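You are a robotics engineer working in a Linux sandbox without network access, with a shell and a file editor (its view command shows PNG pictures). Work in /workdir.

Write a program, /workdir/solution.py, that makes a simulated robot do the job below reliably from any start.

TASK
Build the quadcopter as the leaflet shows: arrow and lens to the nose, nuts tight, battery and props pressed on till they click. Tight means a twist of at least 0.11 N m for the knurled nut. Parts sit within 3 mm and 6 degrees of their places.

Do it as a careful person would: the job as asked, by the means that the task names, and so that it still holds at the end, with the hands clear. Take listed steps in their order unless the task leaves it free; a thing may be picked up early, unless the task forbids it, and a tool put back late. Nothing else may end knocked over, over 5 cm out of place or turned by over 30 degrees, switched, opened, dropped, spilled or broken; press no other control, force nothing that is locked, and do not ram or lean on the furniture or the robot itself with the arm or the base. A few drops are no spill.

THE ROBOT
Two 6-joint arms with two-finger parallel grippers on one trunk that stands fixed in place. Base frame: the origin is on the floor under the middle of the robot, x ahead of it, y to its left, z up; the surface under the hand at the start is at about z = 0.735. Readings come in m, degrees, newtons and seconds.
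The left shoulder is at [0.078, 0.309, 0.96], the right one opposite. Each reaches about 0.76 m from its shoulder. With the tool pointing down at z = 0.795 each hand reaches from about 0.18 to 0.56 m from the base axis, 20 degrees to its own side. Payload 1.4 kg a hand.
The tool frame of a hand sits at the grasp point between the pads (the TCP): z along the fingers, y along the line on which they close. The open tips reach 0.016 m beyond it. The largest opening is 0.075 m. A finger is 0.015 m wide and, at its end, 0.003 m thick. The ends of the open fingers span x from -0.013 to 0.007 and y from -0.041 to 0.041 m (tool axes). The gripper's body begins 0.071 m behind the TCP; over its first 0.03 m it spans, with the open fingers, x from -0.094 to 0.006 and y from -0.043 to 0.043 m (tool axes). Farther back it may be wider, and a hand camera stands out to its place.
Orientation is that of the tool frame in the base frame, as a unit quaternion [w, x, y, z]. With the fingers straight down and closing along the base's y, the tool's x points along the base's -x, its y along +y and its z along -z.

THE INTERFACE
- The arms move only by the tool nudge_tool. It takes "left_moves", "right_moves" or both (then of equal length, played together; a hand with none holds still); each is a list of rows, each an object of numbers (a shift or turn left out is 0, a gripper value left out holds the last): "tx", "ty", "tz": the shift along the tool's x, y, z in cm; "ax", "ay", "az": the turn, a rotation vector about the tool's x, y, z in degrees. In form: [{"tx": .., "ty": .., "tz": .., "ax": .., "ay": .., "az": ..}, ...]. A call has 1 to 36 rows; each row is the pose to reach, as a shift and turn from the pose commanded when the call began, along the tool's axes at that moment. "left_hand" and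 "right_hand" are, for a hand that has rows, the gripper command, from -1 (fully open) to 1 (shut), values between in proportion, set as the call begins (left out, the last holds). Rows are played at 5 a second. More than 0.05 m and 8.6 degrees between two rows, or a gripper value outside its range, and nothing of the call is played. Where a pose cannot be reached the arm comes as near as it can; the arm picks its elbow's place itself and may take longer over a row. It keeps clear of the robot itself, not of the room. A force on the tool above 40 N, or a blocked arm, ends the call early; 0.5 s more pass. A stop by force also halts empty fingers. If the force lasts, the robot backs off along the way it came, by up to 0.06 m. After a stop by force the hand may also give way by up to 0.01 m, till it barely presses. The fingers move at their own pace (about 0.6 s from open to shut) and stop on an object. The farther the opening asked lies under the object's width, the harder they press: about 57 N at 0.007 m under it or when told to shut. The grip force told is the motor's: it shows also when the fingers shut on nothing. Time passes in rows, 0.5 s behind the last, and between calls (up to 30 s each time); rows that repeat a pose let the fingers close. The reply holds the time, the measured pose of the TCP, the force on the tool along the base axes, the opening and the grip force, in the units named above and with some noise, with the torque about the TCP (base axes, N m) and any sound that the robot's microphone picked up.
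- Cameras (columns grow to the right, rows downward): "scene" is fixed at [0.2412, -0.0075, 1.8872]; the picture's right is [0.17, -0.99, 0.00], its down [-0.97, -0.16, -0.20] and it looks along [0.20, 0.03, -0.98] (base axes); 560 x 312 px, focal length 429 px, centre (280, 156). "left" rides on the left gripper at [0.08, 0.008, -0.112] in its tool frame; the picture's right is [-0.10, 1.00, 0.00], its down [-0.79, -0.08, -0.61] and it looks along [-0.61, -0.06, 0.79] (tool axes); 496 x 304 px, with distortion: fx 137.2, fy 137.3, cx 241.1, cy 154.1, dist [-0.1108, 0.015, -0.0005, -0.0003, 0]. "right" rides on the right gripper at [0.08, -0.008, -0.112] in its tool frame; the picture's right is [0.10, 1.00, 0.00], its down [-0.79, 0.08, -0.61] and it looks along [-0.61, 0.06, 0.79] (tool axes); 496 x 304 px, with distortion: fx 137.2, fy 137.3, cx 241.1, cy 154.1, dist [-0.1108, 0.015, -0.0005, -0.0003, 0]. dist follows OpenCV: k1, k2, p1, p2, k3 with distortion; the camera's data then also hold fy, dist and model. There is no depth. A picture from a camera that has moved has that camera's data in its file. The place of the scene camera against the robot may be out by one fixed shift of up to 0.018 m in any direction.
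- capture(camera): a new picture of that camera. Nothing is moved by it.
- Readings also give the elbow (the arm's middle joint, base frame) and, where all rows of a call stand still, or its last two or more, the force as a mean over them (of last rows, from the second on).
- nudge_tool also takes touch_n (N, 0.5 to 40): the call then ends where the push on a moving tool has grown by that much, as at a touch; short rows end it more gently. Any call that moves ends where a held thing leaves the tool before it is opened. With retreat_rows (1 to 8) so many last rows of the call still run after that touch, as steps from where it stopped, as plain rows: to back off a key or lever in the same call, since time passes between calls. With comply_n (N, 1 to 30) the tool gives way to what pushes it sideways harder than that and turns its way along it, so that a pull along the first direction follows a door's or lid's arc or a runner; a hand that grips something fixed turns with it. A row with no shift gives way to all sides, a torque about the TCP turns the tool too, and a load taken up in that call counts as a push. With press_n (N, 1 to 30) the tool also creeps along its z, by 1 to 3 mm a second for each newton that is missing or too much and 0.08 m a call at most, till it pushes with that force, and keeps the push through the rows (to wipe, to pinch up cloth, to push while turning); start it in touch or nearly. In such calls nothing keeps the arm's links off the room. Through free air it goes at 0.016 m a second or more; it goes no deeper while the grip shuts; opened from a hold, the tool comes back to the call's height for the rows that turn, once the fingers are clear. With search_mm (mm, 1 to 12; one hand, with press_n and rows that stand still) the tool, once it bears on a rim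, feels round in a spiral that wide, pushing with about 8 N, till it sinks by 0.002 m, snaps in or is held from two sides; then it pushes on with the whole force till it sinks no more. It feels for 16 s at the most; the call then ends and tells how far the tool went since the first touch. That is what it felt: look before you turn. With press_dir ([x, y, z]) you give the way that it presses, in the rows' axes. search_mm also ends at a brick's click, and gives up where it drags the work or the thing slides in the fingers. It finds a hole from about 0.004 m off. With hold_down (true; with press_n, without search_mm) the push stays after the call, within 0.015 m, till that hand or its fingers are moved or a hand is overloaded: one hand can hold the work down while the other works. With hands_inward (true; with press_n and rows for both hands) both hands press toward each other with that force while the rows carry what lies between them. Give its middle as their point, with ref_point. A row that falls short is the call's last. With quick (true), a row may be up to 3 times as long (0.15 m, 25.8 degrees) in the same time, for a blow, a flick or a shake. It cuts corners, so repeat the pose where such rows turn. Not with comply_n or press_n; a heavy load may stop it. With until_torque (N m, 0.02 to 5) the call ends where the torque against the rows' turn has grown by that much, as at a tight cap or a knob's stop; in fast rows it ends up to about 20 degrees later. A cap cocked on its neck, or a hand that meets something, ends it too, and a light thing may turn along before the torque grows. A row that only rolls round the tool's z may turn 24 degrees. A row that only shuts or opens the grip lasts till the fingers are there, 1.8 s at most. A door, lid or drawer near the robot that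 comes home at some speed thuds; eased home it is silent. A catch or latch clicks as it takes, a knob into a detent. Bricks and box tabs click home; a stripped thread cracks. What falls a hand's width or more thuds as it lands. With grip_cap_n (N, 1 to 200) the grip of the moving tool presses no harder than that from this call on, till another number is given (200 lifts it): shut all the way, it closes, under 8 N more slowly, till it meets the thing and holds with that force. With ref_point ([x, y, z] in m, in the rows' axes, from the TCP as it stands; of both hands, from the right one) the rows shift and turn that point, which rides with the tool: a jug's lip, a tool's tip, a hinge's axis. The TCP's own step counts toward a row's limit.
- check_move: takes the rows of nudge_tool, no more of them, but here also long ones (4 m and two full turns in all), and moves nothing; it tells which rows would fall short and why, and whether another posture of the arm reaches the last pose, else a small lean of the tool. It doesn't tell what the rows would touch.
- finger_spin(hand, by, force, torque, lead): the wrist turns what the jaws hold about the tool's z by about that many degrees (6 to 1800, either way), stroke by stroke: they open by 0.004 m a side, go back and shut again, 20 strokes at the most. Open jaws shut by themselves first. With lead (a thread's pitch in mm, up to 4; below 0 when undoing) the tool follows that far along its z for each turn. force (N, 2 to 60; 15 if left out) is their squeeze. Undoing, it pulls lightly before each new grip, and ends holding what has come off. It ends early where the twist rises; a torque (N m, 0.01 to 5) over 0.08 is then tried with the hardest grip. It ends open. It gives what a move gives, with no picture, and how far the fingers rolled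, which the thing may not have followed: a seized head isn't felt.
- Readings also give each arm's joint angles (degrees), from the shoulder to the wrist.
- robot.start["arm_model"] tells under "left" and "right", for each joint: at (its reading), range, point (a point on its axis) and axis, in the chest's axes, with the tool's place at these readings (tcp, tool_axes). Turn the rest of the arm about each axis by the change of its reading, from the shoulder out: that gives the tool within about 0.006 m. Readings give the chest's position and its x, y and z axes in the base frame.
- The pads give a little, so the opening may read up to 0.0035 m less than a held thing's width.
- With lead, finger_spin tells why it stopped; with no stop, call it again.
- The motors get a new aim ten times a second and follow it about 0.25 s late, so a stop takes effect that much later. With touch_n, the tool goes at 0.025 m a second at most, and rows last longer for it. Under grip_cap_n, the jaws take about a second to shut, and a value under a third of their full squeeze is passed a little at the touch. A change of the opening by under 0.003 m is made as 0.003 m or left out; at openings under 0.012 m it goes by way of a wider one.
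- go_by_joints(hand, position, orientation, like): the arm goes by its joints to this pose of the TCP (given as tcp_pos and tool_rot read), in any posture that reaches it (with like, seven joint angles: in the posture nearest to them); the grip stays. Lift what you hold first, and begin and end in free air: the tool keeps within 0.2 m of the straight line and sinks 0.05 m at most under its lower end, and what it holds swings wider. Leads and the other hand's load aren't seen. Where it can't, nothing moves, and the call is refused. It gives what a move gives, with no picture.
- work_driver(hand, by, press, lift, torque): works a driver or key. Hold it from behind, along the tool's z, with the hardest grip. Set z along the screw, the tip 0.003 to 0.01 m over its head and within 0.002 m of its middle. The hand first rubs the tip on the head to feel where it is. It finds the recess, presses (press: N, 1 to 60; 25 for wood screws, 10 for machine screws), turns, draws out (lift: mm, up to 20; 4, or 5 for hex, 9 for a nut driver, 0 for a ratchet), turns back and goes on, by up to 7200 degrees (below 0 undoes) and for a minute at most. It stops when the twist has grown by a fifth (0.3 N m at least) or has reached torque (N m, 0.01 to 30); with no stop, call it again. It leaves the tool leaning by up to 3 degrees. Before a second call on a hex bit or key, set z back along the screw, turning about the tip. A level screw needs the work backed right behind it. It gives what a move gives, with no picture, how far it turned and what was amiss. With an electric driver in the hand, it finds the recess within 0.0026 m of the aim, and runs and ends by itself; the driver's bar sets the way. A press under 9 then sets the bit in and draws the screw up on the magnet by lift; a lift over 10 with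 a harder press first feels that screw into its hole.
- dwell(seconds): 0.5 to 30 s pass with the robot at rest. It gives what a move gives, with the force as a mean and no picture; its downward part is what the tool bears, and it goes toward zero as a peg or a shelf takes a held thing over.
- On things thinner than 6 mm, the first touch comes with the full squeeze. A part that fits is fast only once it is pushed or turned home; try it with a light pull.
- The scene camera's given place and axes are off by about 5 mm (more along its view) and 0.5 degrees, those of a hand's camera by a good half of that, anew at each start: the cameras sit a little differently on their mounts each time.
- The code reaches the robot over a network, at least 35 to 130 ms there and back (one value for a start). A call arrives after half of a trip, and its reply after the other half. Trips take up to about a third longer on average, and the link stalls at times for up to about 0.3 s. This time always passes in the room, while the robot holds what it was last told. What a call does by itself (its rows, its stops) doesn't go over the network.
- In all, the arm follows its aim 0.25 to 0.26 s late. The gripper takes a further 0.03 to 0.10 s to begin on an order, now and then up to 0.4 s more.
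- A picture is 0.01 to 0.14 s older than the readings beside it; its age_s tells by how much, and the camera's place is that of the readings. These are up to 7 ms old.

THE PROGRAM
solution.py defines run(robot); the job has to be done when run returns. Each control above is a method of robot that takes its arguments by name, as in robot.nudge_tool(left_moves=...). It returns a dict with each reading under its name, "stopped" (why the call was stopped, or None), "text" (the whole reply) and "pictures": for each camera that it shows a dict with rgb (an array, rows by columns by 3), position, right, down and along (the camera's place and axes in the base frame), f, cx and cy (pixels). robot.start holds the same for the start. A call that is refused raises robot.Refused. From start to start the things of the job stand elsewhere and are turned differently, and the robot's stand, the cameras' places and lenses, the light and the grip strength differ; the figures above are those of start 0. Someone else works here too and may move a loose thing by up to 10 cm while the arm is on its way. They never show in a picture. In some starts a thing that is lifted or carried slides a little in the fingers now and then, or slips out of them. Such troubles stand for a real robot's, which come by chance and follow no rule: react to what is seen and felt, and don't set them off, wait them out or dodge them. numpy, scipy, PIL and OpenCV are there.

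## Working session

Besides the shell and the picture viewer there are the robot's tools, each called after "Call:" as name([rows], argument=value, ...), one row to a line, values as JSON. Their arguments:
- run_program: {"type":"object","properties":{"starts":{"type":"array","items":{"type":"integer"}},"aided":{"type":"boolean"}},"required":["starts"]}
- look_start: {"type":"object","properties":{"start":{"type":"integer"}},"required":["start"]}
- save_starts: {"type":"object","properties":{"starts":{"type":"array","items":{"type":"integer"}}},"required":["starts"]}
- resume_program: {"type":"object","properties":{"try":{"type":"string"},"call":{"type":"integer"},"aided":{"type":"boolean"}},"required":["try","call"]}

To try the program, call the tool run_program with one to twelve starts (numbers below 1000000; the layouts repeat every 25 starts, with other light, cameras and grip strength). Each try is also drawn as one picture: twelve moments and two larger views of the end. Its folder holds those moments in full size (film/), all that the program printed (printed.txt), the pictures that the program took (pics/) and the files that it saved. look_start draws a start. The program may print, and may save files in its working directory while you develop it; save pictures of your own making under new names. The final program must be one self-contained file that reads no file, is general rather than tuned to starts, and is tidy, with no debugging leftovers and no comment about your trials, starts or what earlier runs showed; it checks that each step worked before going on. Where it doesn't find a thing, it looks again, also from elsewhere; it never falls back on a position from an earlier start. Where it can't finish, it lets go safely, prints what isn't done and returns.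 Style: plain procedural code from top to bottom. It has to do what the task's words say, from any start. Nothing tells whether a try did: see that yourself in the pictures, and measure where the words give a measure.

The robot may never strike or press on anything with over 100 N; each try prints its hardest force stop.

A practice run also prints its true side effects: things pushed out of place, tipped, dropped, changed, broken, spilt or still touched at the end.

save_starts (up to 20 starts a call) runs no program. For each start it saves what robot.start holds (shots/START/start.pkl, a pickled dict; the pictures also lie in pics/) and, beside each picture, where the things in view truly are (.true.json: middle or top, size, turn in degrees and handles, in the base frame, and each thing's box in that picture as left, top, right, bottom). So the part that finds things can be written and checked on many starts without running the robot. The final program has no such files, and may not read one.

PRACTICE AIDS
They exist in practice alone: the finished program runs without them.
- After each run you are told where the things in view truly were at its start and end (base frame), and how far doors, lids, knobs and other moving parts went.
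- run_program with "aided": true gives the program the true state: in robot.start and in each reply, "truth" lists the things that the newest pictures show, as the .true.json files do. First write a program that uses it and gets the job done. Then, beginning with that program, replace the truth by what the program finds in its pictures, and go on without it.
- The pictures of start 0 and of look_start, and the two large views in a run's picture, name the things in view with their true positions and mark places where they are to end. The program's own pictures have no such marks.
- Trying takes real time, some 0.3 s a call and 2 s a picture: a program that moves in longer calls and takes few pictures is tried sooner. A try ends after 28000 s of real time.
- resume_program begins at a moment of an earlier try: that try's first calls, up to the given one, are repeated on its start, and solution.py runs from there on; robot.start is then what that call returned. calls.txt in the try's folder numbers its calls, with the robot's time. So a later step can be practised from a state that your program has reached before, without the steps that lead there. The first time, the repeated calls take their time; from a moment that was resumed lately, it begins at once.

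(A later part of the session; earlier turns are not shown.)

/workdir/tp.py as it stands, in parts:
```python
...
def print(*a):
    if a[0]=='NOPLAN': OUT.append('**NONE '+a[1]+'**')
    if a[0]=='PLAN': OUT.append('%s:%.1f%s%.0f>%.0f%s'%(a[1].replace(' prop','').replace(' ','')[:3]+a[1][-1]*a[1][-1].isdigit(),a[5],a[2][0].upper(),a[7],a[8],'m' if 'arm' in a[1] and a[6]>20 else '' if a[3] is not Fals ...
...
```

```bash
cd /workdir; cat src/f_belief.py src/g_see.py
```

```text
# ---------------------------------------------------------------- what is believed, and how surely

# One Kalman filter holds the robot's place against the board, each arm's reading errors and every part's pose.
KIT = {'frame': 1, 'arm': 4, 'clamp': 1, 'driver': 1, 'camera': 1, 'autopilot': 1, 'deck': 1, 'nut': 4, 'battery': 1,
       'green prop': 2, 'orange prop': 2}
OFFSET, DRIFT, SAG, MOUNT, SWELL, PER_ARM = 0, 6, 12, 18, 24, 25
UNKNOWNS = 6 + 2 * PER_ARM + 6 * sum(KIT.values())
DRIFT_SPREAD = np.array([.2, .2, .2, .3, .3, .3])
WORLD, ARMS, THINGS = {}, {}, {}


def spreads(mm, degrees):
    return np.r_[np.broadcast_to(mm, 3) * MM, np.radians(np.broadcast_to(degrees, 3))]


def begin_belief(start):
    """Sets up the filter; the board is first taken to lie straight ahead."""
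    WORLD.update(stand=pose((-0.53, 0, -0.747)), board=np.eye(4), reading=start, views=[], clicks=0)
    first = [spreads((100, 100, 3), (.3, .3, 1.5))]
    for i, hand in enumerate(SIDE):
        ARMS[hand] = {'slot': 6 + PER_ARM * i, 'errors': np.zeros(PER_ARM), 'q': read_angles(hand, start),
                      'opening': start[hand + '_opening']}
        given = inverse(tool_at(hand, ARMS[hand]['q'])) @ make_view(start['pictures'][hand])['T']
        ARMS[hand].update(given_mount=given, mount=given)
        first += [[1.5, 1.5, 1.5, 2, 2.5, 4], DRIFT_SPREAD, [0, .15, .15, .6, .6, 1], spreads(3, .5), [.25]]
    THINGS.clear()
    for kind, count in KIT.items():
        for i in range(count):
            THINGS[kind if count == 1 else f'{kind} {i + 1}'] = {
                'kind': kind, 'slot': 6 + 2 * PER_ARM + 6 * len(THINGS), 'T': np.eye(4), 'hand': None,
                'known': False, 'placed': False}
    WORLD['spread'] = np.diag(np.concatenate(first + [np.zeros(6 * len(THINGS))]) ** 2)


def read_angles(hand, reading):
    turned = tool_at(hand, np.array(reading[hand + '_joint angles'])[JOINTS])[:3, :3]
    return joints_for(hand, pose(reading[hand + '_tcp_pos'], turned))


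def angle_errors(hand, q):
    e = ARMS[hand]['errors']
    return e[OFFSET:DRIFT] + e[DRIFT:SAG] + e[SAG:MOUNT] * weight_torques(hand, q)


def tool_pose(hand, q=None):
    """Where the tool truly is in the board's frame when the joints read q."""
    q = ARMS[hand]['q'] if q is None else np.asarray(q)
    return WORLD['stand'] @ tool_at(hand, q + angle_errors(hand, q.reshape(-1, 6).mean(0)))


def readings_for(hand, T):
    """What the joints read when the tool truly is at T; for a stack of poses, roughly."""
    q = joints_for(hand, inverse(WORLD['stand']) @ T)
    if q.ndim > 1:
        return q - angle_errors(hand, np.array([0, 55, 80, 20, 90, 0.0]))
    return q - angle_errors(hand, q - angle_errors(hand, q))


def place_of(name):
    thing = THINGS[name]
    return tool_pose(thing['hand']) @ thing['T'] if thing['hand'] else thing['T']


def held_by(hand):
    return next((name for name, thing in THINGS.items() if thing['hand'] == hand), None)


def lever(origin, point):
    L = np.eye(6)
    L[:3, 3:] = np.cross(np.eye(3), point - origin).T
    return L


def both(R):
    return np.kron(np.eye(2), R)


def tool_slopes(hand, point):
    """How a point that rides with the tool shifts and turns with each unknown."""
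    stand, q, slot = WORLD['stand'], ARMS[hand]['q'], ARMS[hand]['slot']
    J = both(stand[:3, :3]) @ joint_slopes(hand, q + angle_errors(hand, q), (point - stand[:3, 3]) @ stand[:3, :3])
    A = np.zeros((6, UNKNOWNS))
    A[:, :6] = lever(np.zeros(3), point)
    A[:, slot:slot + MOUNT] = np.c_[J, J, J * weight_torques(hand, q)]
    return A


def camera_slopes(hand, point):
    tool, slot = tool_pose(hand), ARMS[hand]['slot'] + MOUNT
    A = tool_slopes(hand, point)
    A[:, slot:slot + 6] = lever((tool @ ARMS[hand]['mount'])[:3, 3], point) @ both(tool[:3, :3])
    return A


def thing_slopes(name):
    hand, slot = THINGS[name]['hand'], THINGS[name]['slot']
    A = tool_slopes(hand, place_of(name)[:3, 3]) if hand else np.zeros((6, UNKNOWNS))
    A[:, slot:slot + 6] = both(tool_pose(hand)[:3, :3]) if hand else np.eye(6)
    return A


def correct(step):
    WORLD['stand'] = nudged(np.eye(4), step[:6]) @ WORLD['stand']
    for arm in ARMS.values():
        own = step[arm['slot']:arm['slot'] + PER_ARM]
        arm['errors'] = arm['errors'] + own
        arm['mount'] = nudged(arm['mount'], own[MOUNT:SWELL])
    for thing in THINGS.values():
        thing['T'] = nudged(thing['T'], step[thing['slot']:thing['slot'] + 6])


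def learn(A, surprise, spread):
    """Takes in that A times the unknowns' errors is the surprise, give or take the spread."""
    P = WORLD['spread']
    gain = np.linalg.solve(A @ P @ A.T + np.diag(np.square(spread)), A @ P).T
    P = P - gain @ A @ P
    WORLD['spread'] = (P + P.T) / 2
    correct(gain @ surprise)


def loosen(slot, spread):
    i = slot + np.arange(len(spread))
    WORLD['spread'][i, i] += np.square(spread)


def loosen_about(name, point, spread):
    """Makes a thing's pose less sure by shifts, and by turns about a point; all in the frame that it rides with."""
    slot, L = THINGS[name]['slot'], lever(point, THINGS[name]['T'][:3, 3])
    WORLD['spread'][slot:slot + 6, slot:slot + 6] += L @ np.diag(np.square(spread)) @ L.T


def jostle(mm, degrees, rise=0.0):
    """All that is fitted may have shifted, turned and risen in the jig together, and each part a little on its own."""
    A = np.zeros((UNKNOWNS, 6))
    for thing in THINGS.values():
        if thing['placed']:
            A[thing['slot']:thing['slot'] + 6] = lever(np.zeros(3), thing['T'][:3, 3])
            loosen(thing['slot'], spreads((.05, .05, .02), (.02, .02, .2)))
    A *= spreads((mm, mm, rise), (rise, rise, degrees))
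    WORLD['spread'] += A @ A.T


def put(name, T, spread):
    """Forgets all about a thing's pose and takes it to be T in the board's frame."""
    thing, P = THINGS[name], WORLD['spread']
    thing.update(T=T, hand=None, known=True, seen=True)
    P[thing['slot']:thing['slot'] + 6] = P[:, thing['slot']:thing['slot'] + 6] = 0
    loosen(thing['slot'], spread)


def hand_over(name, hand):
    """From now on the thing rides with that hand, or with none."""
    thing, T, A = THINGS[name], place_of(name), thing_slopes(name)
    if hand:
        tool = tool_pose(hand)
        T, A = inverse(tool) @ T, both(tool[:3, :3].T) @ (A - tool_slopes(hand, T[:3, 3]))
    F = np.eye(UNKNOWNS)
    F[thing['slot']:thing['slot'] + 6] = A
    WORLD['spread'] = F @ WORLD['spread'] @ F.T
    thing.update(T=T, hand=hand)


def note_motion(hand, q):
    """Play in the gears makes the readings' errors wander as the joints turn."""
    arm = ARMS[hand]
    travel = abs(q - arm['q'])
    keep = np.exp(-(travel + 0.15 * travel.sum()) / 25)
    i = arm['slot'] + DRIFT + np.arange(6)
    WORLD['spread'][i] *= keep[:, None]
    WORLD['spread'][:, i] *= keep
    loosen(i[0], DRIFT_SPREAD * np.sqrt(1 - keep ** 2))
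    arm['errors'][DRIFT:SAG] *= keep
    arm['q'] = q


def note_reading(reading):
    WORLD['reading'] = reading
    WORLD['clicks'] += any(sound in str(reading.get('heard')) for sound in ('snap', 'click'))
    for hand, arm in ARMS.items():
        note_motion(hand, read_angles(hand, reading))
        arm['opening'] = reading[hand + '_opening']
# ---------------------------------------------------------------- fitting the shapes to the pictures

def scene_now(hand=None):
    """The shapes and poses of all that is known, by name; a hand's fingers and its load if one is given."""
    scene = {name: (SHAPES[name], WORLD['board']) for name in ('board', 'table')}
    scene.update({name: (SHAPES[thing['kind']], place_of(name)) for name, thing in THINGS.items()
                  if thing['known'] and thing['hand'] in (None, hand)})
    if hand:
        scene['fingers'] = make_shape(finger_solids(ARMS[hand]['opening'])), tool_pose(hand)
    return scene


def camera_pose(hand):
    return tool_pose(hand) @ ARMS[hand]['mount']


def coarse_pixels(view, step=6):
    rows, columns = view['image'].shape[:2]
    return np.mgrid[step // 2:columns:step, step // 2:rows:step].reshape(2, -1).T


def balance(view, scene):
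    """Scales the picture's colours so that the lit board is white."""
    pixels = coarse_pixels(view)
    colour = cast(list(scene.values()), view['T'][:3, 3], rays_through(view, pixels))[3]
    seen = view['image'][pixels[:, 1], pixels[:, 0]][colour == COLOUR_ID['mat']]
    seen = seen[np.ptp(seen, axis=1) < 0.25 * seen.mean(1)]
    if len(seen) > 30:
        level = seen.mean(1)
        low, high = np.percentile(level, [50, 90])
        view['image'] /= np.median(seen[(level >= low) & (level <= high)], axis=0)


def nearest_edges(offsets, merits, shift, scale):
    """For each outline sample moved by the shift: the way to its likeliest edge and that edge's weight."""
    miss = offsets - shift[..., None]
    weight = merits / (1 + (miss / scale) ** 2) ** 2
    best = weight.argmax(-1)[..., None]
    return np.take_along_axis(miss, best, -1)[..., 0], np.take_along_axis(weight, best, -1)[..., 0]


def best_start(B, offsets, merits, reach):
    """Tries several starting guesses z, for which the samples move by B z, and gives the best outcome."""
    some = slice(None, None, 1 + len(B) // 250)
    B, offsets, merits = B[some], offsets[some], merits[some]
    ways = np.linalg.svd(B, full_matrices=False)[2][:6]
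    B = B @ ways.T
    z = np.random.default_rng(0).normal(size=(32, len(ways))) * np.linspace(0, 1.6, 32)[:, None]
    for scale in np.geomspace(max(reach / 4, 1), 0.8, 7):
        miss, weight = nearest_edges(offsets, merits, z @ B.T, scale)
        weight = weight / scale ** 2
        H = (B.T * weight[:, None]) @ B + np.eye(len(ways))
        z = z + np.linalg.solve(H, ((weight * miss) @ B - z)[..., None])[..., 0]
    worth = nearest_edges(offsets, merits, z @ B.T, 1.2)[1].sum(1) - 0.7 * (z * z).sum(1)
    return z[worth.argmax()] @ ways


def fit_outlines(view, scene, names, S, swell):
    """Finds the twists of the named shapes (and the change in how far bright areas swell) that suit the picture.

    S is their spread beforehand. Gives the twists, the information on them, and for each shape the
    number of outline samples in view and the share of them that found an edge.
    """
    values, vectors = np.linalg.eigh(S)
    L = vectors * np.sqrt(np.maximum(values, 0))
    z, unsure, wanted = np.zeros(len(S)), np.eye(len(S)), [list(scene).index(name) for name in names]
    for attempt in range(4):
        y, moved = L @ z, list(scene.values())
        for i, k in enumerate(wanted):
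            moved[k] = moved[k][0], nudged(moved[k][1], y[6 * i:6 * i + 6])
        samples = outline_samples(view, moved, wanted)
        if samples is None:
            return None
        G, J = pixel_slopes(view, samples['world'], samples['normal']), np.zeros((len(samples['world']), len(S)))
        for i, k in enumerate(wanted):
            own = samples['thing'] == k
            J[own, 6 * i:6 * i + 6] = np.c_[G[own], np.cross(samples['world'][own] - moved[k][1][:3, 3], G[own])]
        J[:, -1] = np.clip((PALETTE[samples['inside']] - PALETTE[samples['outside']]).mean(1) / 0.4, -1, 1)
        B = J @ L
        reach = int(np.clip(2.5 + 3 * np.percentile(np.sqrt(((B @ unsure) * B).sum(1)), 80), 2, 16 if not attempt else 6))
        offsets, merits = find_edges(view, samples, reach)
        offsets, weighted = offsets - J[:, -1:] * (swell + y[-1]), merits * samples['weight'][:, None]
        step = best_start(B, offsets, weighted, reach) if not attempt and reach > 2 else np.zeros(len(S))
        for scale in (1.5, 1.0, 0.7, 0.7):
            miss, weight = nearest_edges(offsets, weighted, B @ step, scale)
            unsure = np.linalg.inv((B.T * weight) @ B / 0.6 ** 2 + np.eye(len(S)))
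            step += unsure @ (B.T @ (weight * miss) / 0.6 ** 2 - z - step)
        z += step
        if attempt and np.percentile(abs(B @ step), 90) < 0.5:
            break
    found = (np.minimum(merits / 0.3, 1) * (abs(offsets - (B @ step)[:, None]) < 1)).max(1) * samples['weight']
    counts = np.array([samples['weight'][samples['thing'] == k].sum() for k in wanted])
    shares = np.array([found[samples['thing'] == k].sum() for k in wanted]) / (counts + 1e-9)
    return L @ z, (J.T * weight) @ J / 0.6 ** 2, counts, shares, z @ z


def take_in(hand, view, names, least_share=0.0):
    """Corrects the belief by the outlines of the named things, unless too few of them are found.

    Gives the number of outline samples in view, the share of them that was found, and how unlikely the correction is.
    """
    scene, arm = scene_now(hand), ARMS[hand]
    view['T'] = camera_pose(hand)
    rows = []
    for name in names:
        origin = scene[name][1][:3, 3]
        own = thing_slopes(name) if name in THINGS else tool_slopes(hand, origin) if name == 'fingers' else 0
        rows.append(own - camera_slopes(hand, origin))
    A, P = np.concatenate(rows + [np.eye(UNKNOWNS)[[arm['slot'] + SWELL]]]), WORLD['spread']
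    slack = [spreads(.3, .08) if name == 'board' else spreads(.4, .3) if name == 'fingers' else spreads(.12, .25)
             for name in names]
    S = A @ P @ A.T + np.diag(np.concatenate(slack + [[.1]]) ** 2)
    for i, (shape, T) in enumerate(scene[name] for name in names):
        depth_doubt = (T[:3, 3] - view['T'][:3, 3]) * 0.2 * MM / shape['radius']
        S[6 * i:6 * i + 3, 6 * i:6 * i + 3] += np.outer(depth_doubt, depth_doubt)
    fit = fit_outlines(view, scene, names, S, arm['errors'][SWELL])
    if fit is None:
        return 0, 0, 0
    y, H, counts, shares, strain = fit
    count, share = counts.sum(), counts @ shares / counts.sum()
    if share >= least_share and count > 6:
        P = P - P @ A.T @ np.linalg.solve(np.eye(len(S)) + H @ S, H) @ A @ P
        correct(WORLD['spread'] @ A.T @ np.linalg.solve(S, y))
        WORLD['spread'] = (P + P.T) / 2
        view['T'] = camera_pose(hand)
    return count, share, strain


def take_in_load(hand, view, name):
    """Like take_in for a held part: it counts as having stayed as it was unless a slid or swung pose suits far better."""
    thing = THINGS[name]
    before, spread = thing['T'], WORLD['spread']
    stayed, tried = take_in(hand, view, [name], 2), []
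    for swing in (0, -15, 15, -30, 30, -50, 50):
        if max([stayed[1] - 0.1] + [t[0] for t in tried]) < 0.6:
            thing['T'], WORLD['spread'] = pose(PAD, turn(1, swing)) @ pose(-PAD) @ before, spread.copy()
            loosen_about(name, PAD, spreads((3, .3, 3), (1.5, 6, 1.5)))
            share, strain = take_in(hand, view, [name], 2)[1:]
            tried.append((share - strain / 200 - abs(swing) / 300, thing['T'], WORLD['spread']))
    merit, T, wider = max(tried, key=lambda t: t[0], default=(0, None, None))
    if merit > max(stayed[1] + 0.2, 0.5):
        print(name, 'has slid in the fingers')
        thing['T'], WORLD['spread'] = T, wider
        return take_in(hand, view, [name], 0.5)
    thing['T'], WORLD['spread'] = before, spread
    return take_in(hand, view, [name], 0.5) if thing.pop('just taken', False) else stayed


def take_in_fitted(hand, view, names):
    """Like take_in for the board with all that is fitted, which may have been pushed out of the jig."""
    stayed, spread = take_in(hand, view, names, 0.5), WORLD['spread']
    if stayed[1] >= 0.5:
        return stayed
    for mm in (3, 8) * (len(names) > 1):
        WORLD['spread'], least = spread.copy(), max(stayed[1] + 0.12, 0.5)
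        jostle(mm, mm, 1.5)
        moved = take_in(hand, view, names, least)
        if moved[1] >= least:
            print('the frame has moved', stayed, moved, twist_between(np.eye(4), THINGS['frame']['T']) * TW)
            return moved
    WORLD['spread'] = spread
    return take_in(hand, view, names, 0.4)


def digest(hand, picture):
    """Lets one picture of a hand's camera correct the belief; gives the picture as a view."""
    view = make_view(picture)
    note_motion(hand, joints_for(hand, view['T'] @ inverse(ARMS[hand]['given_mount'])))
    view.update(T=camera_pose(hand), hand=hand, fits={}, load=[held_by(hand)])
    balance(view, scene_now(hand))
    eye = view['T'][:3, 3]
    near = sorted((np.linalg.norm(place_of(name)[:3, 3] - eye), name) for name, thing in THINGS.items()
                  if thing['known'] and thing['hand'] in (None, hand))
    fixed = ['board'] + [name for far, name in near if THINGS[name]['placed'] and far < 0.4]
    view['fits']['fingers'] = take_in(hand, view, ['fingers'], 0.5)
    view['fits']['board'] = take_in_fitted(hand, view, fixed)
    for far, name in near:
        if THINGS[name]['hand']:
            view['fits'][name] = take_in_load(hand, view, name)
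        elif far < 0.33 and name not in fixed:
            view['fits'][name] = take_in(hand, view, [name], 0.5)
    view['scene'] = scene_now(hand)
    return view
```

```bash
cd /workdir; cat src/c_parts.py src/e_arm.py; grep -n "^def " src/a_math.py src/b_solid.py src/d_cam.py src/j_find.py src/k_spot.py; cat mk.sh exp/full.py; ls exp
```

```text
# ---------------------------------------------------------------- the kit, measured in mm

QUARTERS = [pose(R=turn(2, a)) for a in (0, 90, 180, 270)]
STUD, POST, MOTOR = 29, 15.25, 95
STUD_TOP, POST_TOP, SHAFT_TOP = 49.5, 30.5, 34
ARM_LENGTH, HOLE_PITCH = 93.35, 19.43


def bevelled(colour, x, y, height, c):
    wide = mirrored([(-x, y - c), (c - x, y), (x - c, y), (x, y - c)])
    narrow = mirrored([(c - x, y - c - .01), (c - x + .01, y - c), (x - c - .01, y - c), (x - c, y - c - .01)])
    return [loft(colour, narrow, 0, wide, c), slab(colour, wide, c, height - c),
            loft(colour, wide, height - c, narrow, height)]


def board_solids():
    """The project board; its frame has the origin under the quadcopter's middle, x to the tail and z up."""
    solids = [slab('mat', oblong(-213.3, 173.3, -448, 448), -1, 0),
              slab('wood', oblong(-213.3, 173.3, -448, 448), -12, -1)]
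    solids += [rod('cork', MOTOR, MOTOR, 12.5, 0, 3, at=Q) for Q in QUARTERS]
    return solids + [slab('dark', oblong(x - 20, x + 20, 180, 220), 0, 5.5) for x in (-45, 40)]


def frame_solids():
    mast = pose((58.4, 0, 10.4), turn(1, 28))
    solids = [slab('dark', mirrored([(-44, 20), (-37, 37), (37, 37), (44, 18)]), 0, 3),
              slab('dark', mirrored([(43.99, 18), (67, 11.7)]), 0, 3),
              slab('dark', mirrored([(-77, 11), (-70, 17), (-43.99, 20)]), 0, 3),
              slab('purple', oblong(53, 63.8, -6.7, 6.7), 3, 10.4),
              rod('dark', 0, 0, 1.5, 0, 31.7, at=mast), rod('red', 0, 0, 5.6, 31.7, 48.2, at=mast)]
    solids += [slab('grey', oblong(*tab), 0, 4.5) for tab in
               ((-15, 15, 37.6, 47.4), (-15, 15, -47.4, -37.6), (67.5, 76.7, -12, 12), (-86.7, -77.5, -12, 12))]
    for Q in QUARTERS:
        solids += [slab('purple', oblong(10.7, 12.8, -12.8, 12.8), 3, 9.3, pose((-59, 0, 0)) @ Q),
                   rod('silver', STUD, STUD, 2.4, 3, STUD_TOP, at=Q), rod('silver', POST, POST, 1.5, 3, POST_TOP, at=Q)]
    return solids


def arm_solids():
    return [slab('dark', mirrored([(-28.6, 5), (-25, 8), (71.6, 8)]), 0, 5),
            slab('dark', mirrored([(71.59, 8), (86.7, 14), (ARM_LENGTH, 14)]), 0, 5),
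            rod('dark', ARM_LENGTH, 0, 14, 0, 9.6), rod('purple', ARM_LENGTH, 0, 13.8, 9.6, 23.3),
            rod('silver', ARM_LENGTH, 0, 2.5, 23.3, SHAFT_TOP - 3)]


def clamp_solids():
    solids = [slab('silver', oblong(-23, 23, -23, 23), 0, 3), rod('dark', 0, 0, 3.8, 3, 3.05)]
    for Q in QUARTERS:
        solids += [slab('silver', [(13.5, 22.99), (22.99, 13.5), (35.5, 26), (35.5, 35.5), (26, 35.5)], 0, 3, Q),
                   rod('dark', STUD, STUD, 2.55, 3, 3.05, at=Q), rod('dark', POST, POST, 1.8, 3, 3.05, at=Q)]
    return solids


def circuit_solids(colour, half):
    return [slab(colour, oblong(-half, half, -half, half), 2.7, 4.5)] + [
        rod('white', POST, POST, 3.5, z0, z1, at=Q) for Q in QUARTERS for z0, z1 in ((0, 2.7), (4.5, 8))]


def deck_solids():
    solids = [slab('dark', mirrored(half), 26, 29) for half in (
        [(-16.01, 22), (16.01, 22)], [(-40, 19), (-36, 36), (-23, 36), (-16, 22)],
        [(16, 22), (23, 36), (36, 36), (44, 16)], [(-70, 13), (-39.99, 19)])]
    solids += [rod('purple', STUD, STUD, 5, 0, 26, at=Q) for Q in QUARTERS]
    for Q in QUARTERS[::2]:
        solids += [slab('purple', oblong(-13.9, 13.9, 16.8, 19), 29, 38, Q),
                   slab('purple', oblong(37, 39.3, -9.6, 9.6), 29, 33.8, Q)]
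    return solids


def prop_solids(colour, pitch):
    return [rod('dark', 0, 0, 7.2, 0, 12.5), rod('dark', 0, 0, 7.2, 12.5, 17, 5.9), rod('dark', 0, 0, 5.9, 17, 20, 2.2)
            ] + [slab(colour, ring(0, 0, 1) * [31.3, 6.8], -.6, .6, Q @ pose((31.9, 0, 4.9), turn(0, pitch)))
                 for Q in QUARTERS[::2]]


def finger_solids(opening):
    sections = [(16, -4.5, 5.8, .6, 3.2), (0, -13.5, 7.4, -.6, 4.4), (-20, -24, 10.6, -1.1, 6), (-40, -38, 8, .1, 17.5)]
    solids = [slab('hand', oblong(-94, 14, -55, 55), -150, -56)]
    for s in (1, -1):
        outlines = [(oblong(x0, x1, *sorted(s * (opening / MM / 2 + y) for y in ys)), z) for z, x0, x1, *ys in sections]
        solids += [loft('dark', *outlines[i + 1], *outlines[i]) for i in range(2)]
        solids += [loft('hand', *outlines[3], *outlines[2]), loft(
            'hand', oblong(-50, 10, *sorted(s * (opening / MM / 2 + y) for y in (0, 29))), -60, *outlines[3])]
    return solids


SHAPES = {kind: make_shape(solids) for kind, solids in {
    'board': board_solids(),
    'table': [slab('wood', oblong(-230, 400, -600, 600), -40, -12)],
    'frame': frame_solids(),
    'arm': arm_solids(),
    'clamp': clamp_solids(),
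    'driver': circuit_solids('blue', 22) + [slab('dark', oblong(-10.7, 10.7, -10.7, 10.7), 4.5, 7.1)],
    'camera': bevelled('yellow', 10, 10, 23, 1.5) + [rod('dark', 0, 0, 5.8, 10, 21, at=pose((0, 0, 15), turn(1, -90)))],
    'autopilot': circuit_solids('red', 20.5) + [
        slab('dark', oblong(5.5, 14.3, -5.4, 5.4), 4.5, 6), slab('white', oblong(-2.01, 2.9, -3.1, 3.1), 4.5, 4.6),
        slab('white', mirrored([(-12.4, .05), (-2, 8.3)]), 4.5, 4.6)],
    'deck': deck_solids(),
    'nut': [rod('brass', 0, 0, 8.25, 0, 11), rod('brass', 0, 0, 8.25, 11, 12, 7.25), rod('dark', 0, 0, 2.6, 12, 12.05)],
    'battery': bevelled('teal', 36, 16, 28, 3),
    'green prop': prop_solids('green', -17.7),
    'orange prop': prop_solids('orange', 17.7)}.items()}
# ---------------------------------------------------------------- the arms' geometry

SIDE = {'left': 1, 'right': -1}
JOINTS = [0, 1, 3, 4, 5, 6]
LOWEST = np.array([-100, -60, 29, -85, 18, -116.0])
HIGHEST = np.array([100, 114, 160, 85, 162, 116.0])
UPPER_ARM, FOREARM, ELBOW_STEP, WRIST_LINK = 0.264, 0.245, 0.06, 0.074
WRIST_IN_TOOL = np.array([-0.044, 0, -0.1663])
PAD = np.array([0.6, 0, 9]) * MM
DOWN = np.diag([-1.0, 1, -1])


def shoulder(hand):
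    return np.array([0.06, 0.3 * SIDE[hand], 0.96])


def chain(hand, q):
    """For joint angles in degrees: a point on each joint's axis, the axes, and the tool's pose (base frame)."""
    s, q = SIDE[hand], np.moveaxis(np.asarray(q, float), -1, 0)
    R1 = turn(2, -s * q[0])
    R2, R3, R4 = (R1 @ turn(1, a) for a in (q[1], q[1] + q[2] - 90, q[1] + q[2] + q[3] - 180))
    R6 = R4 @ turn(0, s * (q[4] - 90)) @ turn(2, s * q[5]) @ DOWN
    p2 = shoulder(hand) + 0.02 * R1[..., 0]
    p3 = p2 + UPPER_ARM * R2[..., 2]
    p4 = p3 + R3 @ [FOREARM, 0, ELBOW_STEP]
    p5 = p4 - WRIST_LINK * R4[..., 2]
    points = np.stack([p2 - 0.02 * R1[..., 0], p2, p3, p4, p5, p5], -2)
    axes = np.stack([-s * R1[..., 2], R1[..., 1], R1[..., 1], R1[..., 1], s * R4[..., 0], -s * R6[..., 2]], -2)
    return points, axes, pose(p5 - R6 @ WRIST_IN_TOOL, R6)


def tool_at(hand, q):
    return chain(hand, q)[2]


def joint_slopes(hand, q, point=None):
    """How a point of the tool (its TCP if none is given) shifts and turns for each degree of each joint."""
    points, axes, T = chain(hand, q)
    point = T[:3, 3] if point is None else point
    return np.radians(np.c_[np.cross(axes, point - points), axes]).T


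def joints_for(hand, T):
    """Joint angles for tool poses; one out of reach gets a stretched elbow."""
    s, R = SIDE[hand], T[..., :3, :3]
    wrist = T[..., :3, 3] + R @ WRIST_IN_TOOL - shoulder(hand)
    swing = heading(wrist)
    R = turn(2, -swing) @ R @ DOWN
    pitch = np.arctan2(R[..., 0, 2], R[..., 2, 2])
    pitch -= 2 * np.pi * (pitch > 2)
    side = -np.arcsin(np.clip(R[..., 1, 2], -1, 1))
    roll = np.arctan2(R[..., 1, 0], R[..., 1, 1])
    x = np.hypot(wrist[..., 0], wrist[..., 1]) - 0.02 + WRIST_LINK * np.sin(pitch)
    z = wrist[..., 2] + WRIST_LINK * np.cos(pitch)
    lower = np.hypot(FOREARM, ELBOW_STEP)
    bend = np.arccos(np.clip((x * x + z * z - UPPER_ARM ** 2 - lower ** 2) / (2 * UPPER_ARM * lower), -1, 1))
    q2 = np.arctan2(x, z) - np.arctan2(lower * np.sin(bend), UPPER_ARM + lower * np.cos(bend))
    q3 = bend + np.arctan2(ELBOW_STEP, FOREARM)
    q4 = pitch - q2 - q3 + np.pi
    return np.degrees(np.stack([-s * np.radians(swing), q2, q3, q4, np.pi / 2 + s * side, s * roll], -1))


def spare(q):
    """The degrees that joint angles keep from their useful limits."""
    return np.minimum(q - LOWEST, HIGHEST - q).min(-1)


def weight_torques(hand, q):
    """About what the links' weight puts on each joint, in N m."""
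    points, axes, T = chain(hand, q)
    centres = np.r_[(points[1:4] + points[2:5]) / 2, carry(T, np.array([[-0.044, 0, -0.146], [-0.035, 0, -0.095]]))]
    weights = np.outer([1.47, 0.98, 0.47, 0.4, 0.6], -9.81 * UP)
    return np.array([(np.cross(centres - points[j], weights)[max(j - 1, 0):] @ axes[j]).sum() for j in range(6)])
src/a_math.py:15:def unit(v):
src/a_math.py:20:def turn(axis, degrees):
src/a_math.py:32:def pose(p=(0, 0, 0), R=np.eye(3)):
src/a_math.py:39:def inverse(T):
src/a_math.py:44:def carry(T, points):
src/a_math.py:49:def shifted(T, step):
src/a_math.py:53:def nudged(T, twist):
src/a_math.py:58:def twist_between(A, B):
src/a_math.py:62:def gap_between(A, B):
src/a_math.py:68:def heading(v):
src/a_math.py:72:def lean(T):
src/b_solid.py:12:def loft(colour, low, z0, high, z1, at=np.eye(4)):
src/b_solid.py:19:def slab(colour, outline, z0, z1, at=np.eye(4)):
src/b_solid.py:23:def oblong(x0, x1, y0, y1):
src/b_solid.py:27:def mirrored(half):
src/b_solid.py:32:def ring(x, y, r, n=16):
src/b_solid.py:38:def rod(colour, x, y, r, z0, z1, top=None, at=np.eye(4)):
src/b_solid.py:43:def make_shape(solids):
src/b_solid.py:71:def cast(scene, origin, rays):
src/d_cam.py:3:def make_view(picture):
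src/d_cam.py:12:def project(view, points):
src/d_cam.py:24:def rays_through(view, pixels):
src/d_cam.py:31:def in_picture(view, pixels, border=2):
src/d_cam.py:36:def sample(image, pixels):
src/d_cam.py:42:def pixel_slopes(view, points, normals):
src/d_cam.py:48:def outline_samples(view, scene, wanted):
src/d_cam.py:88:def find_edges(view, samples, reach):
src/j_find.py:23:def tint_score(image, colour):
src/j_find.py:37:def edge_field(image, half):
src/j_find.py:44:def ground_grid(centre, cell, size):
src/j_find.py:49:def paint(shape, T, eye, centre, cell, canvas):
src/j_find.py:60:def ground_picture(view, centre, cell, size, others):
src/j_find.py:82:def match(shape, poses, views, centre, cell, size, others):
src/j_find.py:106:def best_shifts(scores, cell, reach):
src/j_find.py:114:def peaks(scores, count, apart):
src/j_find.py:124:def locate_board(hand):
src/j_find.py:149:def recall(belief):
src/j_find.py:155:def find_board():
src/j_find.py:167:def survey(shift=0.0):
src/k_spot.py:7:def standing_about(name):
src/k_spot.py:13:def likely_spots(name, views, count):
src/k_spot.py:27:def best_views(views, point, count):
src/k_spot.py:33:def refined(name, T, views, H):
src/k_spot.py:54:def hole_shows(view, T):
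src/k_spot.py:61:def likeness(name, T, views):
src/k_spot.py:74:def may_balance(kind, T, H):
src/k_spot.py:80:def poses_at(name, spot, views, reach, H):
src/k_spot.py:110:def note_lying(name, T):
src/k_spot.py:118:def find_parts(views):
src/k_spot.py:137:def look_round(point, distance=0.09):
src/k_spot.py:148:def find_again(name):
#!/bin/sh
cd /workdir; cat src/*.py $1 exp/harness.py > solution.py; python3 -m py_compile solution.py
def report(name,arc,turned):
    r=WORLD['reading'];hand=arc['hand']
    print('stroke',THINGS[name]['turned'],turned,arc_miss(name,arc)/MM,felt_force(hand),ARMS[hand]['opening']/MM,r[hand+'_grip_force'],(ARMS[hand]['command']-ARMS[hand]['q'])[5])
a1.py
b1.py
c1.py
full.py
harness.py
i1.py
j1.py
j2.py
n1.py
n2.py
s1.py
```

```bash
cd /workdir; sed -n 120,177p src/j_find.py; sed -n 76,162p src/k_spot.py; cat exp/harness.py; nproc; free -g
```

```text
        cv2.circle(scores, (int(column), int(row)), apart, 0, -1)
    return found


def locate_board(hand):
    """Looks for the frame in its jig with the cork pads round it, and tries each likely place on the board's outline."""
    picture = WORLD['robot'].capture(camera=hand)['pictures'][hand]
    view = make_view(picture)
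    view.update(T=camera_pose(hand), scene=scene_now(hand))
    balance(view, view['scene'])
    landmark = make_shape(frame_solids() + board_solids()[2:6])
    poses, places = pose(R=turn(2, np.arange(-15, 16, 5))), ground_grid(np.zeros(3), 0.003, (240, 240))
    scores = match(landmark, poses, [view], np.zeros(3), 0.003, 240, [])[0] * (abs(places).max(-1) < 0.26)
    before, outcomes = copy.deepcopy((WORLD['stand'], WORLD['spread'], ARMS, THINGS)), []
    for row, column in peaks(scores.max(0), 6, 15):
        found = shifted(poses[scores[:, row, column].argmax()], places[row, column])
        put('frame', np.eye(4), spreads((.4, .4, .1), (.05, .05, .4)))
        THINGS['frame'].update(placed=True, seat=np.eye(4))
        learn(-camera_slopes(hand, found[:3, 3])[[0, 1, 5]], twist_between(np.eye(4), found)[[0, 1, 5]], [.008, .008, .05])
        fits = digest(hand, picture)['fits']
        count, share, _ = take_in(hand, view, ['frame'], 2)
        outcomes.append((min(fits['board'][1], share) * (count > 40), (WORLD['stand'], WORLD['spread'], {**ARMS}, {**THINGS})))
        recall(copy.deepcopy(before))
    share, outcome = max(outcomes, key=lambda o: o[0], default=(0, None))
    if share > 0.55:
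        recall(outcome)
    return share > 0.55


def recall(belief):
    WORLD['stand'], WORLD['spread'], arms, things = belief
    ARMS.update(arms)
    THINGS.update(things)


def find_board():
    """Points a hand at the middle of the table, and at other places if need be, till the board is found."""
    for x, y in ((0, 0), (0, 0), (-0.06, -0.1), (-0.06, 0.1), (0.05, 0.1), (0.05, -0.1)):
        hand = 'right' if ARMS['right']['q'][0] < PARKED[0] + 6 else 'left'
        WORLD['bare'] = np.full(MAP_SIZE, 0.07, np.float32)
        q = viewing_angles(hand, np.array([x, y, 0]), 0.16, terrain(), least_tilt=10)
        if q is not None and travel(hand, q) and locate_board(hand):
            del WORLD['bare']
            return True
    return False


def survey(shift=0.0):
    """Both hands take pictures all over the board from high up; gives the views."""
    views, maps = [], terrain()
    for hand in ('right', 'left'):
        for i, y in enumerate((-0.04, 0.12, 0.27, 0.42)):
            for x, swing in ((-0.13, 20), (0.07, -20))[::1 - i % 2 * 2]:
                target = np.array([x + shift, (y + shift) * SIDE[hand], 0])
                q = viewing_angles(hand, target, 0.12, maps, swing * (-1) ** i, 5)
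                if q is not None and travel(hand, q, maps):
                    views.append(look(hand))
    return views
    ground = height_at(H, carry(T, SKIN[kind]))
    return bool(ground.min() < 0 and ground.max() == 0 and gap_between(rested(kind, T, H), T)[1] > 8)


def poses_at(name, spot, views, reach, H):
    """Tries every way that the part can lie within reach of a spot; gives its likeness and pose, the best first."""
    kind = THINGS[name]['kind']
    shape, symmetry = SHAPES[kind], LOOKS[kind][2]
    views = best_views(views, spot, 3)
    if not views:
        return []
    extent = np.linalg.norm(shape['points'] - ANCHOR[kind], axis=1).max()
    cell, step = np.clip(extent / 16, 0.0012, 0.0028), np.clip(0.7 / extent, 6, 15)
    size = 2 * fft.next_fast_len(int((1.15 * extent + reach) / cell) + 4)
    ground = shifted(np.eye(4), spot + UP * min(height_at(H, spot), 0))
    if kind == 'clamp':
        ground[2, 3] = 0.005
    found = []
    for lying in LYING[kind]:
        poses = ground @ pose(R=turn(2, np.arange(0, symmetry, step))) @ lying
        scores, perfect = match(shape, poses, views, carry(poses[0], ANCHOR[kind][None])[0], cell, size,
                                standing_about(name))
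        scores, shifts = best_shifts(scores, cell, reach)
        tops = (scores >= np.roll(scores, 1)) & (scores >= np.roll(scores, -1))
        tops = [i for i in np.argsort(-scores) if tops[i]][:4 if kind in ('autopilot', 'camera') else 2]
        found += [(scores[i], shifted(poses[i], shifts[i])) for i in tops]
    least = max(0.75 * max(score for score, _ in found), 0)
    found = [refined(name, T, views, ground) for score, T in found if score > least
             for ground in [H] + [None] * may_balance(kind, T, H)]
    found = [(likeness(name, T, views), T, merit) for T, merit in found]
    found.sort(key=lambda f: -(0.12 * f[0][0] + f[2] * (kind != 'nut')) * (1 + 0.1 * f[1][2, 2]))
    return [(share, T) for (_, share), T, _ in found]


def note_lying(name, T):
    """Takes a loose part to be at T; one that stands on level ground is known to touch it all round."""
    put(name, T, spreads(1, 2))
    rest = rested(THINGS[name]['kind'], T, heights([name]))
    if lean(rest) < 0.2 and lean(T) < 5 and min(abs(rest[2, 3]), abs(rest[2, 3] - TABLE_TOP)) < 0.0003:
        learn(thing_slopes(name)[2:5], twist_between(T, rest)[2:5], spreads(.15, .25)[2:5])


def find_parts(views):
    """Looks in the views for every part whose place is not known; tells whether all are known now."""
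    for kind in LOOKS:
        missing = [name for name, thing in THINGS.items() if thing['kind'] == kind and not thing['known']]
        tried = []
        while missing:
            name, H = missing.pop(0), heights()
            outcomes = [(likeness(name, T, best_views(views, T[:3, 3], 3))[1], T) for _, T in tried]
            for spot in likely_spots(name, views, 6):
                if all(np.linalg.norm(spot - other) > 0.012 for other, _ in tried) and all(o[0] < 0.4 for o in outcomes):
                    for share, T in poses_at(name, spot, views, LOOKS[kind][1] * MM, H)[:1]:
                        tried.append((spot, T))
                        outcomes.append((share, T))
            share, T = max(outcomes, key=lambda o: o[0], default=(0, None))
            if share > 0.2:
                note_lying(name, T)
    return all(thing['known'] for thing in THINGS.values())


def look_round(point, distance=0.09):
    """Pictures of a place from two sides, by the hand that is nearer to it."""
    hand = 'left' if carry(inverse(WORLD['stand']), point[None])[0, 1] > 0 else 'right'
    views, maps = [], terrain()
    for swing in (30, -30):
        q = viewing_angles(hand, point * [1, 1, 0], distance, maps, swing, 15)
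        if q is not None and travel(hand, q, maps):
            views.append(look(hand))
    return views


def find_again(name):
    """Forgets where a part is and looks for it: near its last place first, then everywhere and from close by."""
    thing = THINGS[name]
    last = carry(place_of(name), ANCHOR[thing['kind']][None])[0]
    thing.update(known=False, hand=None, placed=False)
    if thing.get('seen'):
        find_parts(look_round(last))
    for shift in (0.02, -0.04):
        if not thing['known']:
            views = survey(shift)
            find_parts(views)
            for spot in likely_spots(name, views, 3):
                if not thing['known']:
                    find_parts(look_round(spot))
    return thing['known']


# ======== development harness
import pickle, time, traceback, types, builtins, glob, os
_LOG = []
_T0 = time.time()
_BASE = [0]
TW = np.array([1e3] * 3 + [57.3] * 3)
def _short(x):
    if isinstance(x, (np.ndarray, tuple, list)): return '(' + ' '.join(_short(v) for v in x) + ')'
    return ('%.0f' if abs(x) > 20 else '%.1f' if abs(x) > 1 else '%.2f') % x if isinstance(x, (float, np.floating)) else str(x)
def print(*a, **k):
    open('out.txt', 'a').write('[%d] ' % (len(_LOG) + _BASE[0]) + ' '.join(map(_short, a)) + '\n')
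def _pack(r):
    r = dict(r)
    if r.get('pictures'):
        r['pictures'] = {c: {**p, 'rgb': cv2.imencode('.png', p['rgb'])[1]} for c, p in r['pictures'].items()}
    return r
def _proxy(robot):
    def wrap(name):
        def call(**kw):
            t0 = time.time()
            try: r = getattr(robot, name)(**kw)
            except robot.Refused as e:
                _LOG.append((name, kw, str(e))); raise
            _LOG.append((name, kw, {**_pack(r), 'real': time.time() - t0}))
            for line in r.get('text', '').splitlines():
                if name != 'capture' and not line.startswith(('left_', 'right_', 'time_s', 'chest', 'stops so', 'left joints', 'right joints', 'truth')): print('TEXT', line[:170])
            return r
        return call
    return types.SimpleNamespace(start=robot.start, Refused=robot.Refused, **{n: wrap(n) for n in
        ('nudge_tool', 'capture', 'go_by_joints', 'check_move', 'finger_spin', 'dwell')})
def _key(r): return np.r_[r['time_s'] / 1000, r['left_tcp_pos'], r['right_tcp_pos']]
def mark(tag):
    if _LOG and _LOG[-1][0] == 'capture': note_reading(WORLD['robot'].dwell(seconds=.5))
    n = len(_LOG) + _BASE[0]
    things = {k: {a: b for a, b in t.items() if a != 'tops'} for k, t in THINGS.items()}
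    pickle.dump((_key(WORLD['reading']), n, {k: v for k, v in WORLD.items() if k not in ('robot', 'bare', 'views', 'reading')}, ARMS, things), open('ck%d.pkl' % n, 'wb'))
    print('MARK', tag, 't=%.0f real=%.0f' % (WORLD['reading']['time_s'], time.time() - _T0))
def resumed(robot):
    if robot.start['time_s'] < 1: return False
    cks = [(np.abs(pickle.load(open(f, 'rb'))[0] - _key(robot.start)).max(), f) for f in glob.glob('/workdir/runs/*/ck*.pkl')]
    d, f = min(cks); _, n, W, A, T = pickle.load(open(f, 'rb'))
    WORLD.update({'clicks': 0, **W}, robot=robot, views=[]); ARMS.update(A); THINGS.update(T); _BASE[0] = n
    note_reading(robot.start); print('RESUMED', f, d * 1e3); open('from.txt', 'w').write(f)
    return True
_run = run
def run(robot):
    np.set_printoptions(precision=2, suppress=True, linewidth=200)
    try: _run(_proxy(robot))
    except Exception: print(traceback.format_exc()); builtins.print(traceback.format_exc()[-600:])
    finally:
        pickle.dump((_pack(robot.start), _LOG), open('log.pkl', 'wb'))
        print('real %.0f s cpu %.0f s' % (time.time() - _T0, time.process_time()))
2
               total        used        free      shared  buff/cache   available
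Mem:               3           0           3           0           0           3
Swap:              0           0           0
```

```bash
cd /workdir; cat tp.py ideal.py; ls runs/024_start116 | head -20; python3 - <<'E'
import re,glob,collections
st=collections.defaultdict(list)
for f in glob.glob('runs/024_*/out.txt'):
    kind=w=None
    for l in open(f):
        m=re.search(r'PLAN (\D+?)( \d)? (left|right) (\[.*?\]|False) (\S+) (\S+) (\S+)',l)
        if m: kind=m.group(1);w=float(m.group(7));sk=m.group(5)
        if 'lifted' in l:
            mm=re.search(r'\] (\S+) ',l)
            if mm: st[(kind,w)].append(round(float(mm.group(1))-w,1))
for k,v in sorted(st.items()): print(k,len(v),min(v),sorted(v)[len(v)//2],sorted(v)[-3:])
E
```

```text
# offline plan test: tp.py N... (foundN.pkl) or tp.py runs/X/ckN.pkl ...
exec(open("td.py").read())
say=print;OUT=[]
def print(*a):
    if a[0]=='NOPLAN': OUT.append('**NONE '+a[1]+'**')
    if a[0]=='PLAN': OUT.append('%s:%.1f%s%.0f>%.0f%s'%(a[1].replace(' prop','').replace(' ','')[:3]+a[1][-1]*a[1][-1].isdigit(),a[5],a[2][0].upper(),a[7],a[8],'m' if 'arm' in a[1] and a[6]>20 else '' if a[3] is not False else '_'))
def mark(*a): pass
def take(name,move): OUT.append('<skew%d>'%move['skew']) if move['skew'] else 0;return True
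def set_down(name,T): THINGS[name]['T']=rested(THINGS[name]['kind'],T)
def fasten(name):
    t=THINGS[name];t['T']=goal_of(name)
    if t['kind']=='nut':
        a=best_arc(name);OUT.append("**NOSWING**" if a is None else "[%s%d/%.0f]"%(a["hand"][0],a["start"]-a["end"],180-lean(a["grasp"])))
    t.update(placed=True,fast=True)
def setup(s):
    begin_belief(fake('011_start1').start);WORLD.pop('bare',0)
    if s.isdigit():
        WORLD['stand'],th,err=pickle.load(open('found%s.pkl'%s,'rb'))
        for h in ARMS: ARMS[h]['errors']=err[h]
        for n,(T,k) in th.items(): THINGS[n].update(T=T,known=k)
    else:
        _,n,W,A,T=pickle.load(open(s,'rb'));WORLD.update(W);ARMS.update(A);THINGS.update(T)
    THINGS['frame'].update(placed=True,seat=np.eye(4))
def find_again(name): OUT.append('**LOST '+name+'**');return False
if __name__=='__main__':
  for s in sys.argv[1:]:
    setup(s);t0=time.time();OUT.clear();build()
    say(s,-WORLD['stand'][:2,3],'%.0f s'%(time.time()-t0),' '.join(OUT),flush=True)
# runs solution.py from a checkpoint on an ideal kinematic robot with stubbed vision, to catch exceptions
import sys,os
exec(open('/workdir/dev.py').read())
def ideal(ckfile,patch=''):
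    os.makedirs('/tmp/dry',exist_ok=True);os.chdir('/tmp/dry')
    if os.path.exists('out.txt'): os.remove('out.txt')
    g={};exec(open('/workdir/solution.py').read(),g)
    key,n,W,A,T=pickle.load(open(ckfile,'rb'));S={h:dict(T=tool_at(h,A[h]['command']),o=A[h]['opening'],g=-1) for h in SIDE};t=[key[0]*1000]
    def reply(**k):
        r={'time_s':t[0],'stopped':None,'text':'',**k}
        for h in SIDE:
            q=joints_for(h,S[h]['T'])-SLACK;X=tool_at(h,q)
            r.update({h+'_tcp_pos':X[:3,3],h+'_joint angles':np.insert(q,2,0),h+'_opening':S[h]['o'],h+'_wrist_force':np.zeros(3),h+'_ft_torque':np.zeros(3),h+'_grip_force':9.})
        return r
    def nudge_tool(**k):
        for h in SIDE:
            if h+'_moves' in k:
                rows=k[h+'_moves'];assert len(rows)<=36
                Ts=[np.eye(4)]+[pose(np.array([m['tx'],m['ty'],m['tz']])/100,Rotation.from_rotvec([m['ax'],m['ay'],m['az']],degrees=True).as_matrix()) for m in rows]
                for a,b in zip(Ts,Ts[1:]): assert np.less(gap_between(a,b),np.array([50,8.6])*(3 if k.get('quick') else 1)).all(),gap_between(a,b)
                S[h]['T']=S[h]['T']@Ts[-1];t[0]+=.2*len(rows)+.6
                if h+'_hand' in k: S[h]['o']=max(.0375*(1-k[h+'_hand']),.015)
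        if 'until_torque' in k:
            h='left' if 'left_moves' in k else 'right';S[h]['T']=S[h]['T']@inverse(Ts[-1])@Ts[1];return reply(stopped='torque')
        return reply(heard='snap' if k.get('quick') and len(rows)>=10 and len(rows)<=12 and 'left_hand' not in k and 'right_hand' not in k else None)
    def go(hand,position,orientation,like):
        w,x,y,z=orientation;S[hand]['T']=pose(position,Rotation.from_quat([x,y,z,w]).as_matrix());return reply()
    robot=types.SimpleNamespace(start=reply(),Refused=Refused,nudge_tool=nudge_tool,go_by_joints=go,capture=lambda camera:reply(),dwell=lambda seconds:reply(),check_move=None,finger_spin=None)
    exec('''
import collections
def look(hand): return {'fits':collections.defaultdict(lambda:(50,.9,0),{n:(50,.9,0) for n in THINGS}),'T':camera_pose(hand),'hand':hand}
def is_there(n,v): return True
def is_seated(*a): return True
def begin_arms(robot):
    WORLD['robot']=robot
    for a in ARMS.values(): a['friction']=np.zeros(6)
_res=resumed
def resumed(robot):
    _,n,W,A,T=pickle.load(open(CK,'rb'));WORLD.update({'clicks':0,**W},robot=robot,views=[]);ARMS.update(A);THINGS.update(T);THINGS['frame']['seat']=np.eye(4);begin_arms(robot);note_reading(robot.start);return True
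LOAD_FRICTION=LOAD_FRICTION*0
_rs=resists
def resists(*a): return _rs(*a) or True
''',g);g['CK']=ckfile;exec(patch,g)
    g['run'](robot);return open('out.txt').read()
if __name__=='__main__': print(ideal(os.path.abspath(sys.argv[1])))
calls.txt
ck108.pkl
ck135.pkl
ck162.pkl
ck207.pkl
ck240.pkl
ck266.pkl
ck291.pkl
ck312.pkl
ck342.pkl
ck397.pkl
ck40.pkl
ck468.pkl
ck543.pkl
ck617.pkl
ck643.pkl
ck715.pkl
ck775.pkl
ck811.pkl
ck854.pklTraceback (most recent call last):
  File "<stdin>", line 10, in <module>
ValueError: could not convert string to float: 'lifted'
```

```bash
cd /workdir; grep -h -m3 -E "PLAN|lifted" runs/024_start116/out.txt; python3 - <<'E'
import re,glob,collections
st=collections.defaultdict(list)
for f in glob.glob('runs/024_*/out.txt'):
    kind=w=None
    for l in open(f):
        m=re.search(r'\] PLAN (\D+?)( \d)? (left|right) (\(.*?\)|False) (\S+) (\S+) (\S+)',l)
        if m: kind=m.group(1);w=float(m.group(7));sk=m.group(5)
        if 'lifted' in l:
            mm=re.search(r'\) \(.*?\) (\S+) ',l)
            if mm: st[(kind,w)].append(round(float(mm.group(1))-w,1))
for k,v in sorted(st.items()): print(k,len(v),min(v),sorted(v)[len(v)//2],sorted(v)[-4:])
E
ls runs/024_start116 | grep -v ck; ls runs | tail -15
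```

```text
[40] PLAN green prop 2 right False 2 4.5 14.4 40 36
[50] lifted (102 0.91 1.6) (0.40 -0.35 0.46 0.62 -0.42 0.92) 13.3 (0.29 0.91)
[55] PLAN arm 1 left (29 29) 1 1.6 16.0 10.0 10.0
('arm', 16.0) 56 -1.4 -1.2 [-0.9, -0.9, -0.9, -0.9]
('arm', 28.0) 10 -1.0 -1.0 [-1.0, -1.0, -1.0, -1.0]
('autopilot', 41.0) 15 -1.0 -1.0 [-1.0, -1.0, -1.0, -1.0]
('battery', 32.0) 10 -1.0 0.0 [0.0, 0.0, 0.0, 0.0]
('camera', 20.0) 12 -1.0 -0.9 [-0.9, -0.9, -0.8, -0.8]
('camera', 31.0) 1 -1.0 -1.0 [-1.0]
('clamp', 13.4) 3 -1.2 -0.8 [-1.2, -0.8, -0.7]
('clamp', 46.0) 6 -2.0 -1.0 [-1.0, -1.0, -1.0, -1.0]
('deck', 19.0) 1 -3.5 -3.5 [-3.5]
('deck', 44.0) 10 -1.0 -1.0 [-1.0, -1.0, -1.0, -1.0]
('driver', 44.0) 12 -1.0 -1.0 [-1.0, -1.0, -1.0, -1.0]
('green prop', 14.4) 32 -1.2 -0.5 [-0.5, -0.4, -0.2, 7.6]
('green prop', 20.0) 1 -1.1 -1.1 [-1.1]
('nut', 16.5) 41 -1.9 -1.2 [-0.9, -0.8, -0.7, -0.6]
('orange prop', 14.4) 23 -1.1 -0.5 [-0.5, -0.5, -0.5, -0.2]
('orange prop', 20.0) 2 -1.3 -1.2 [-1.3, -1.2]
calls.txt
film
film.png
log.pkl
out.txt
pics
printed.txt
solution.py
023_start12
023_start13
023_start6
024_start108
024_start109
024_start110
024_start111
024_start112
024_start113
024_start114
024_start115
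024_start116
024_start117
024_start120
024_start121
```

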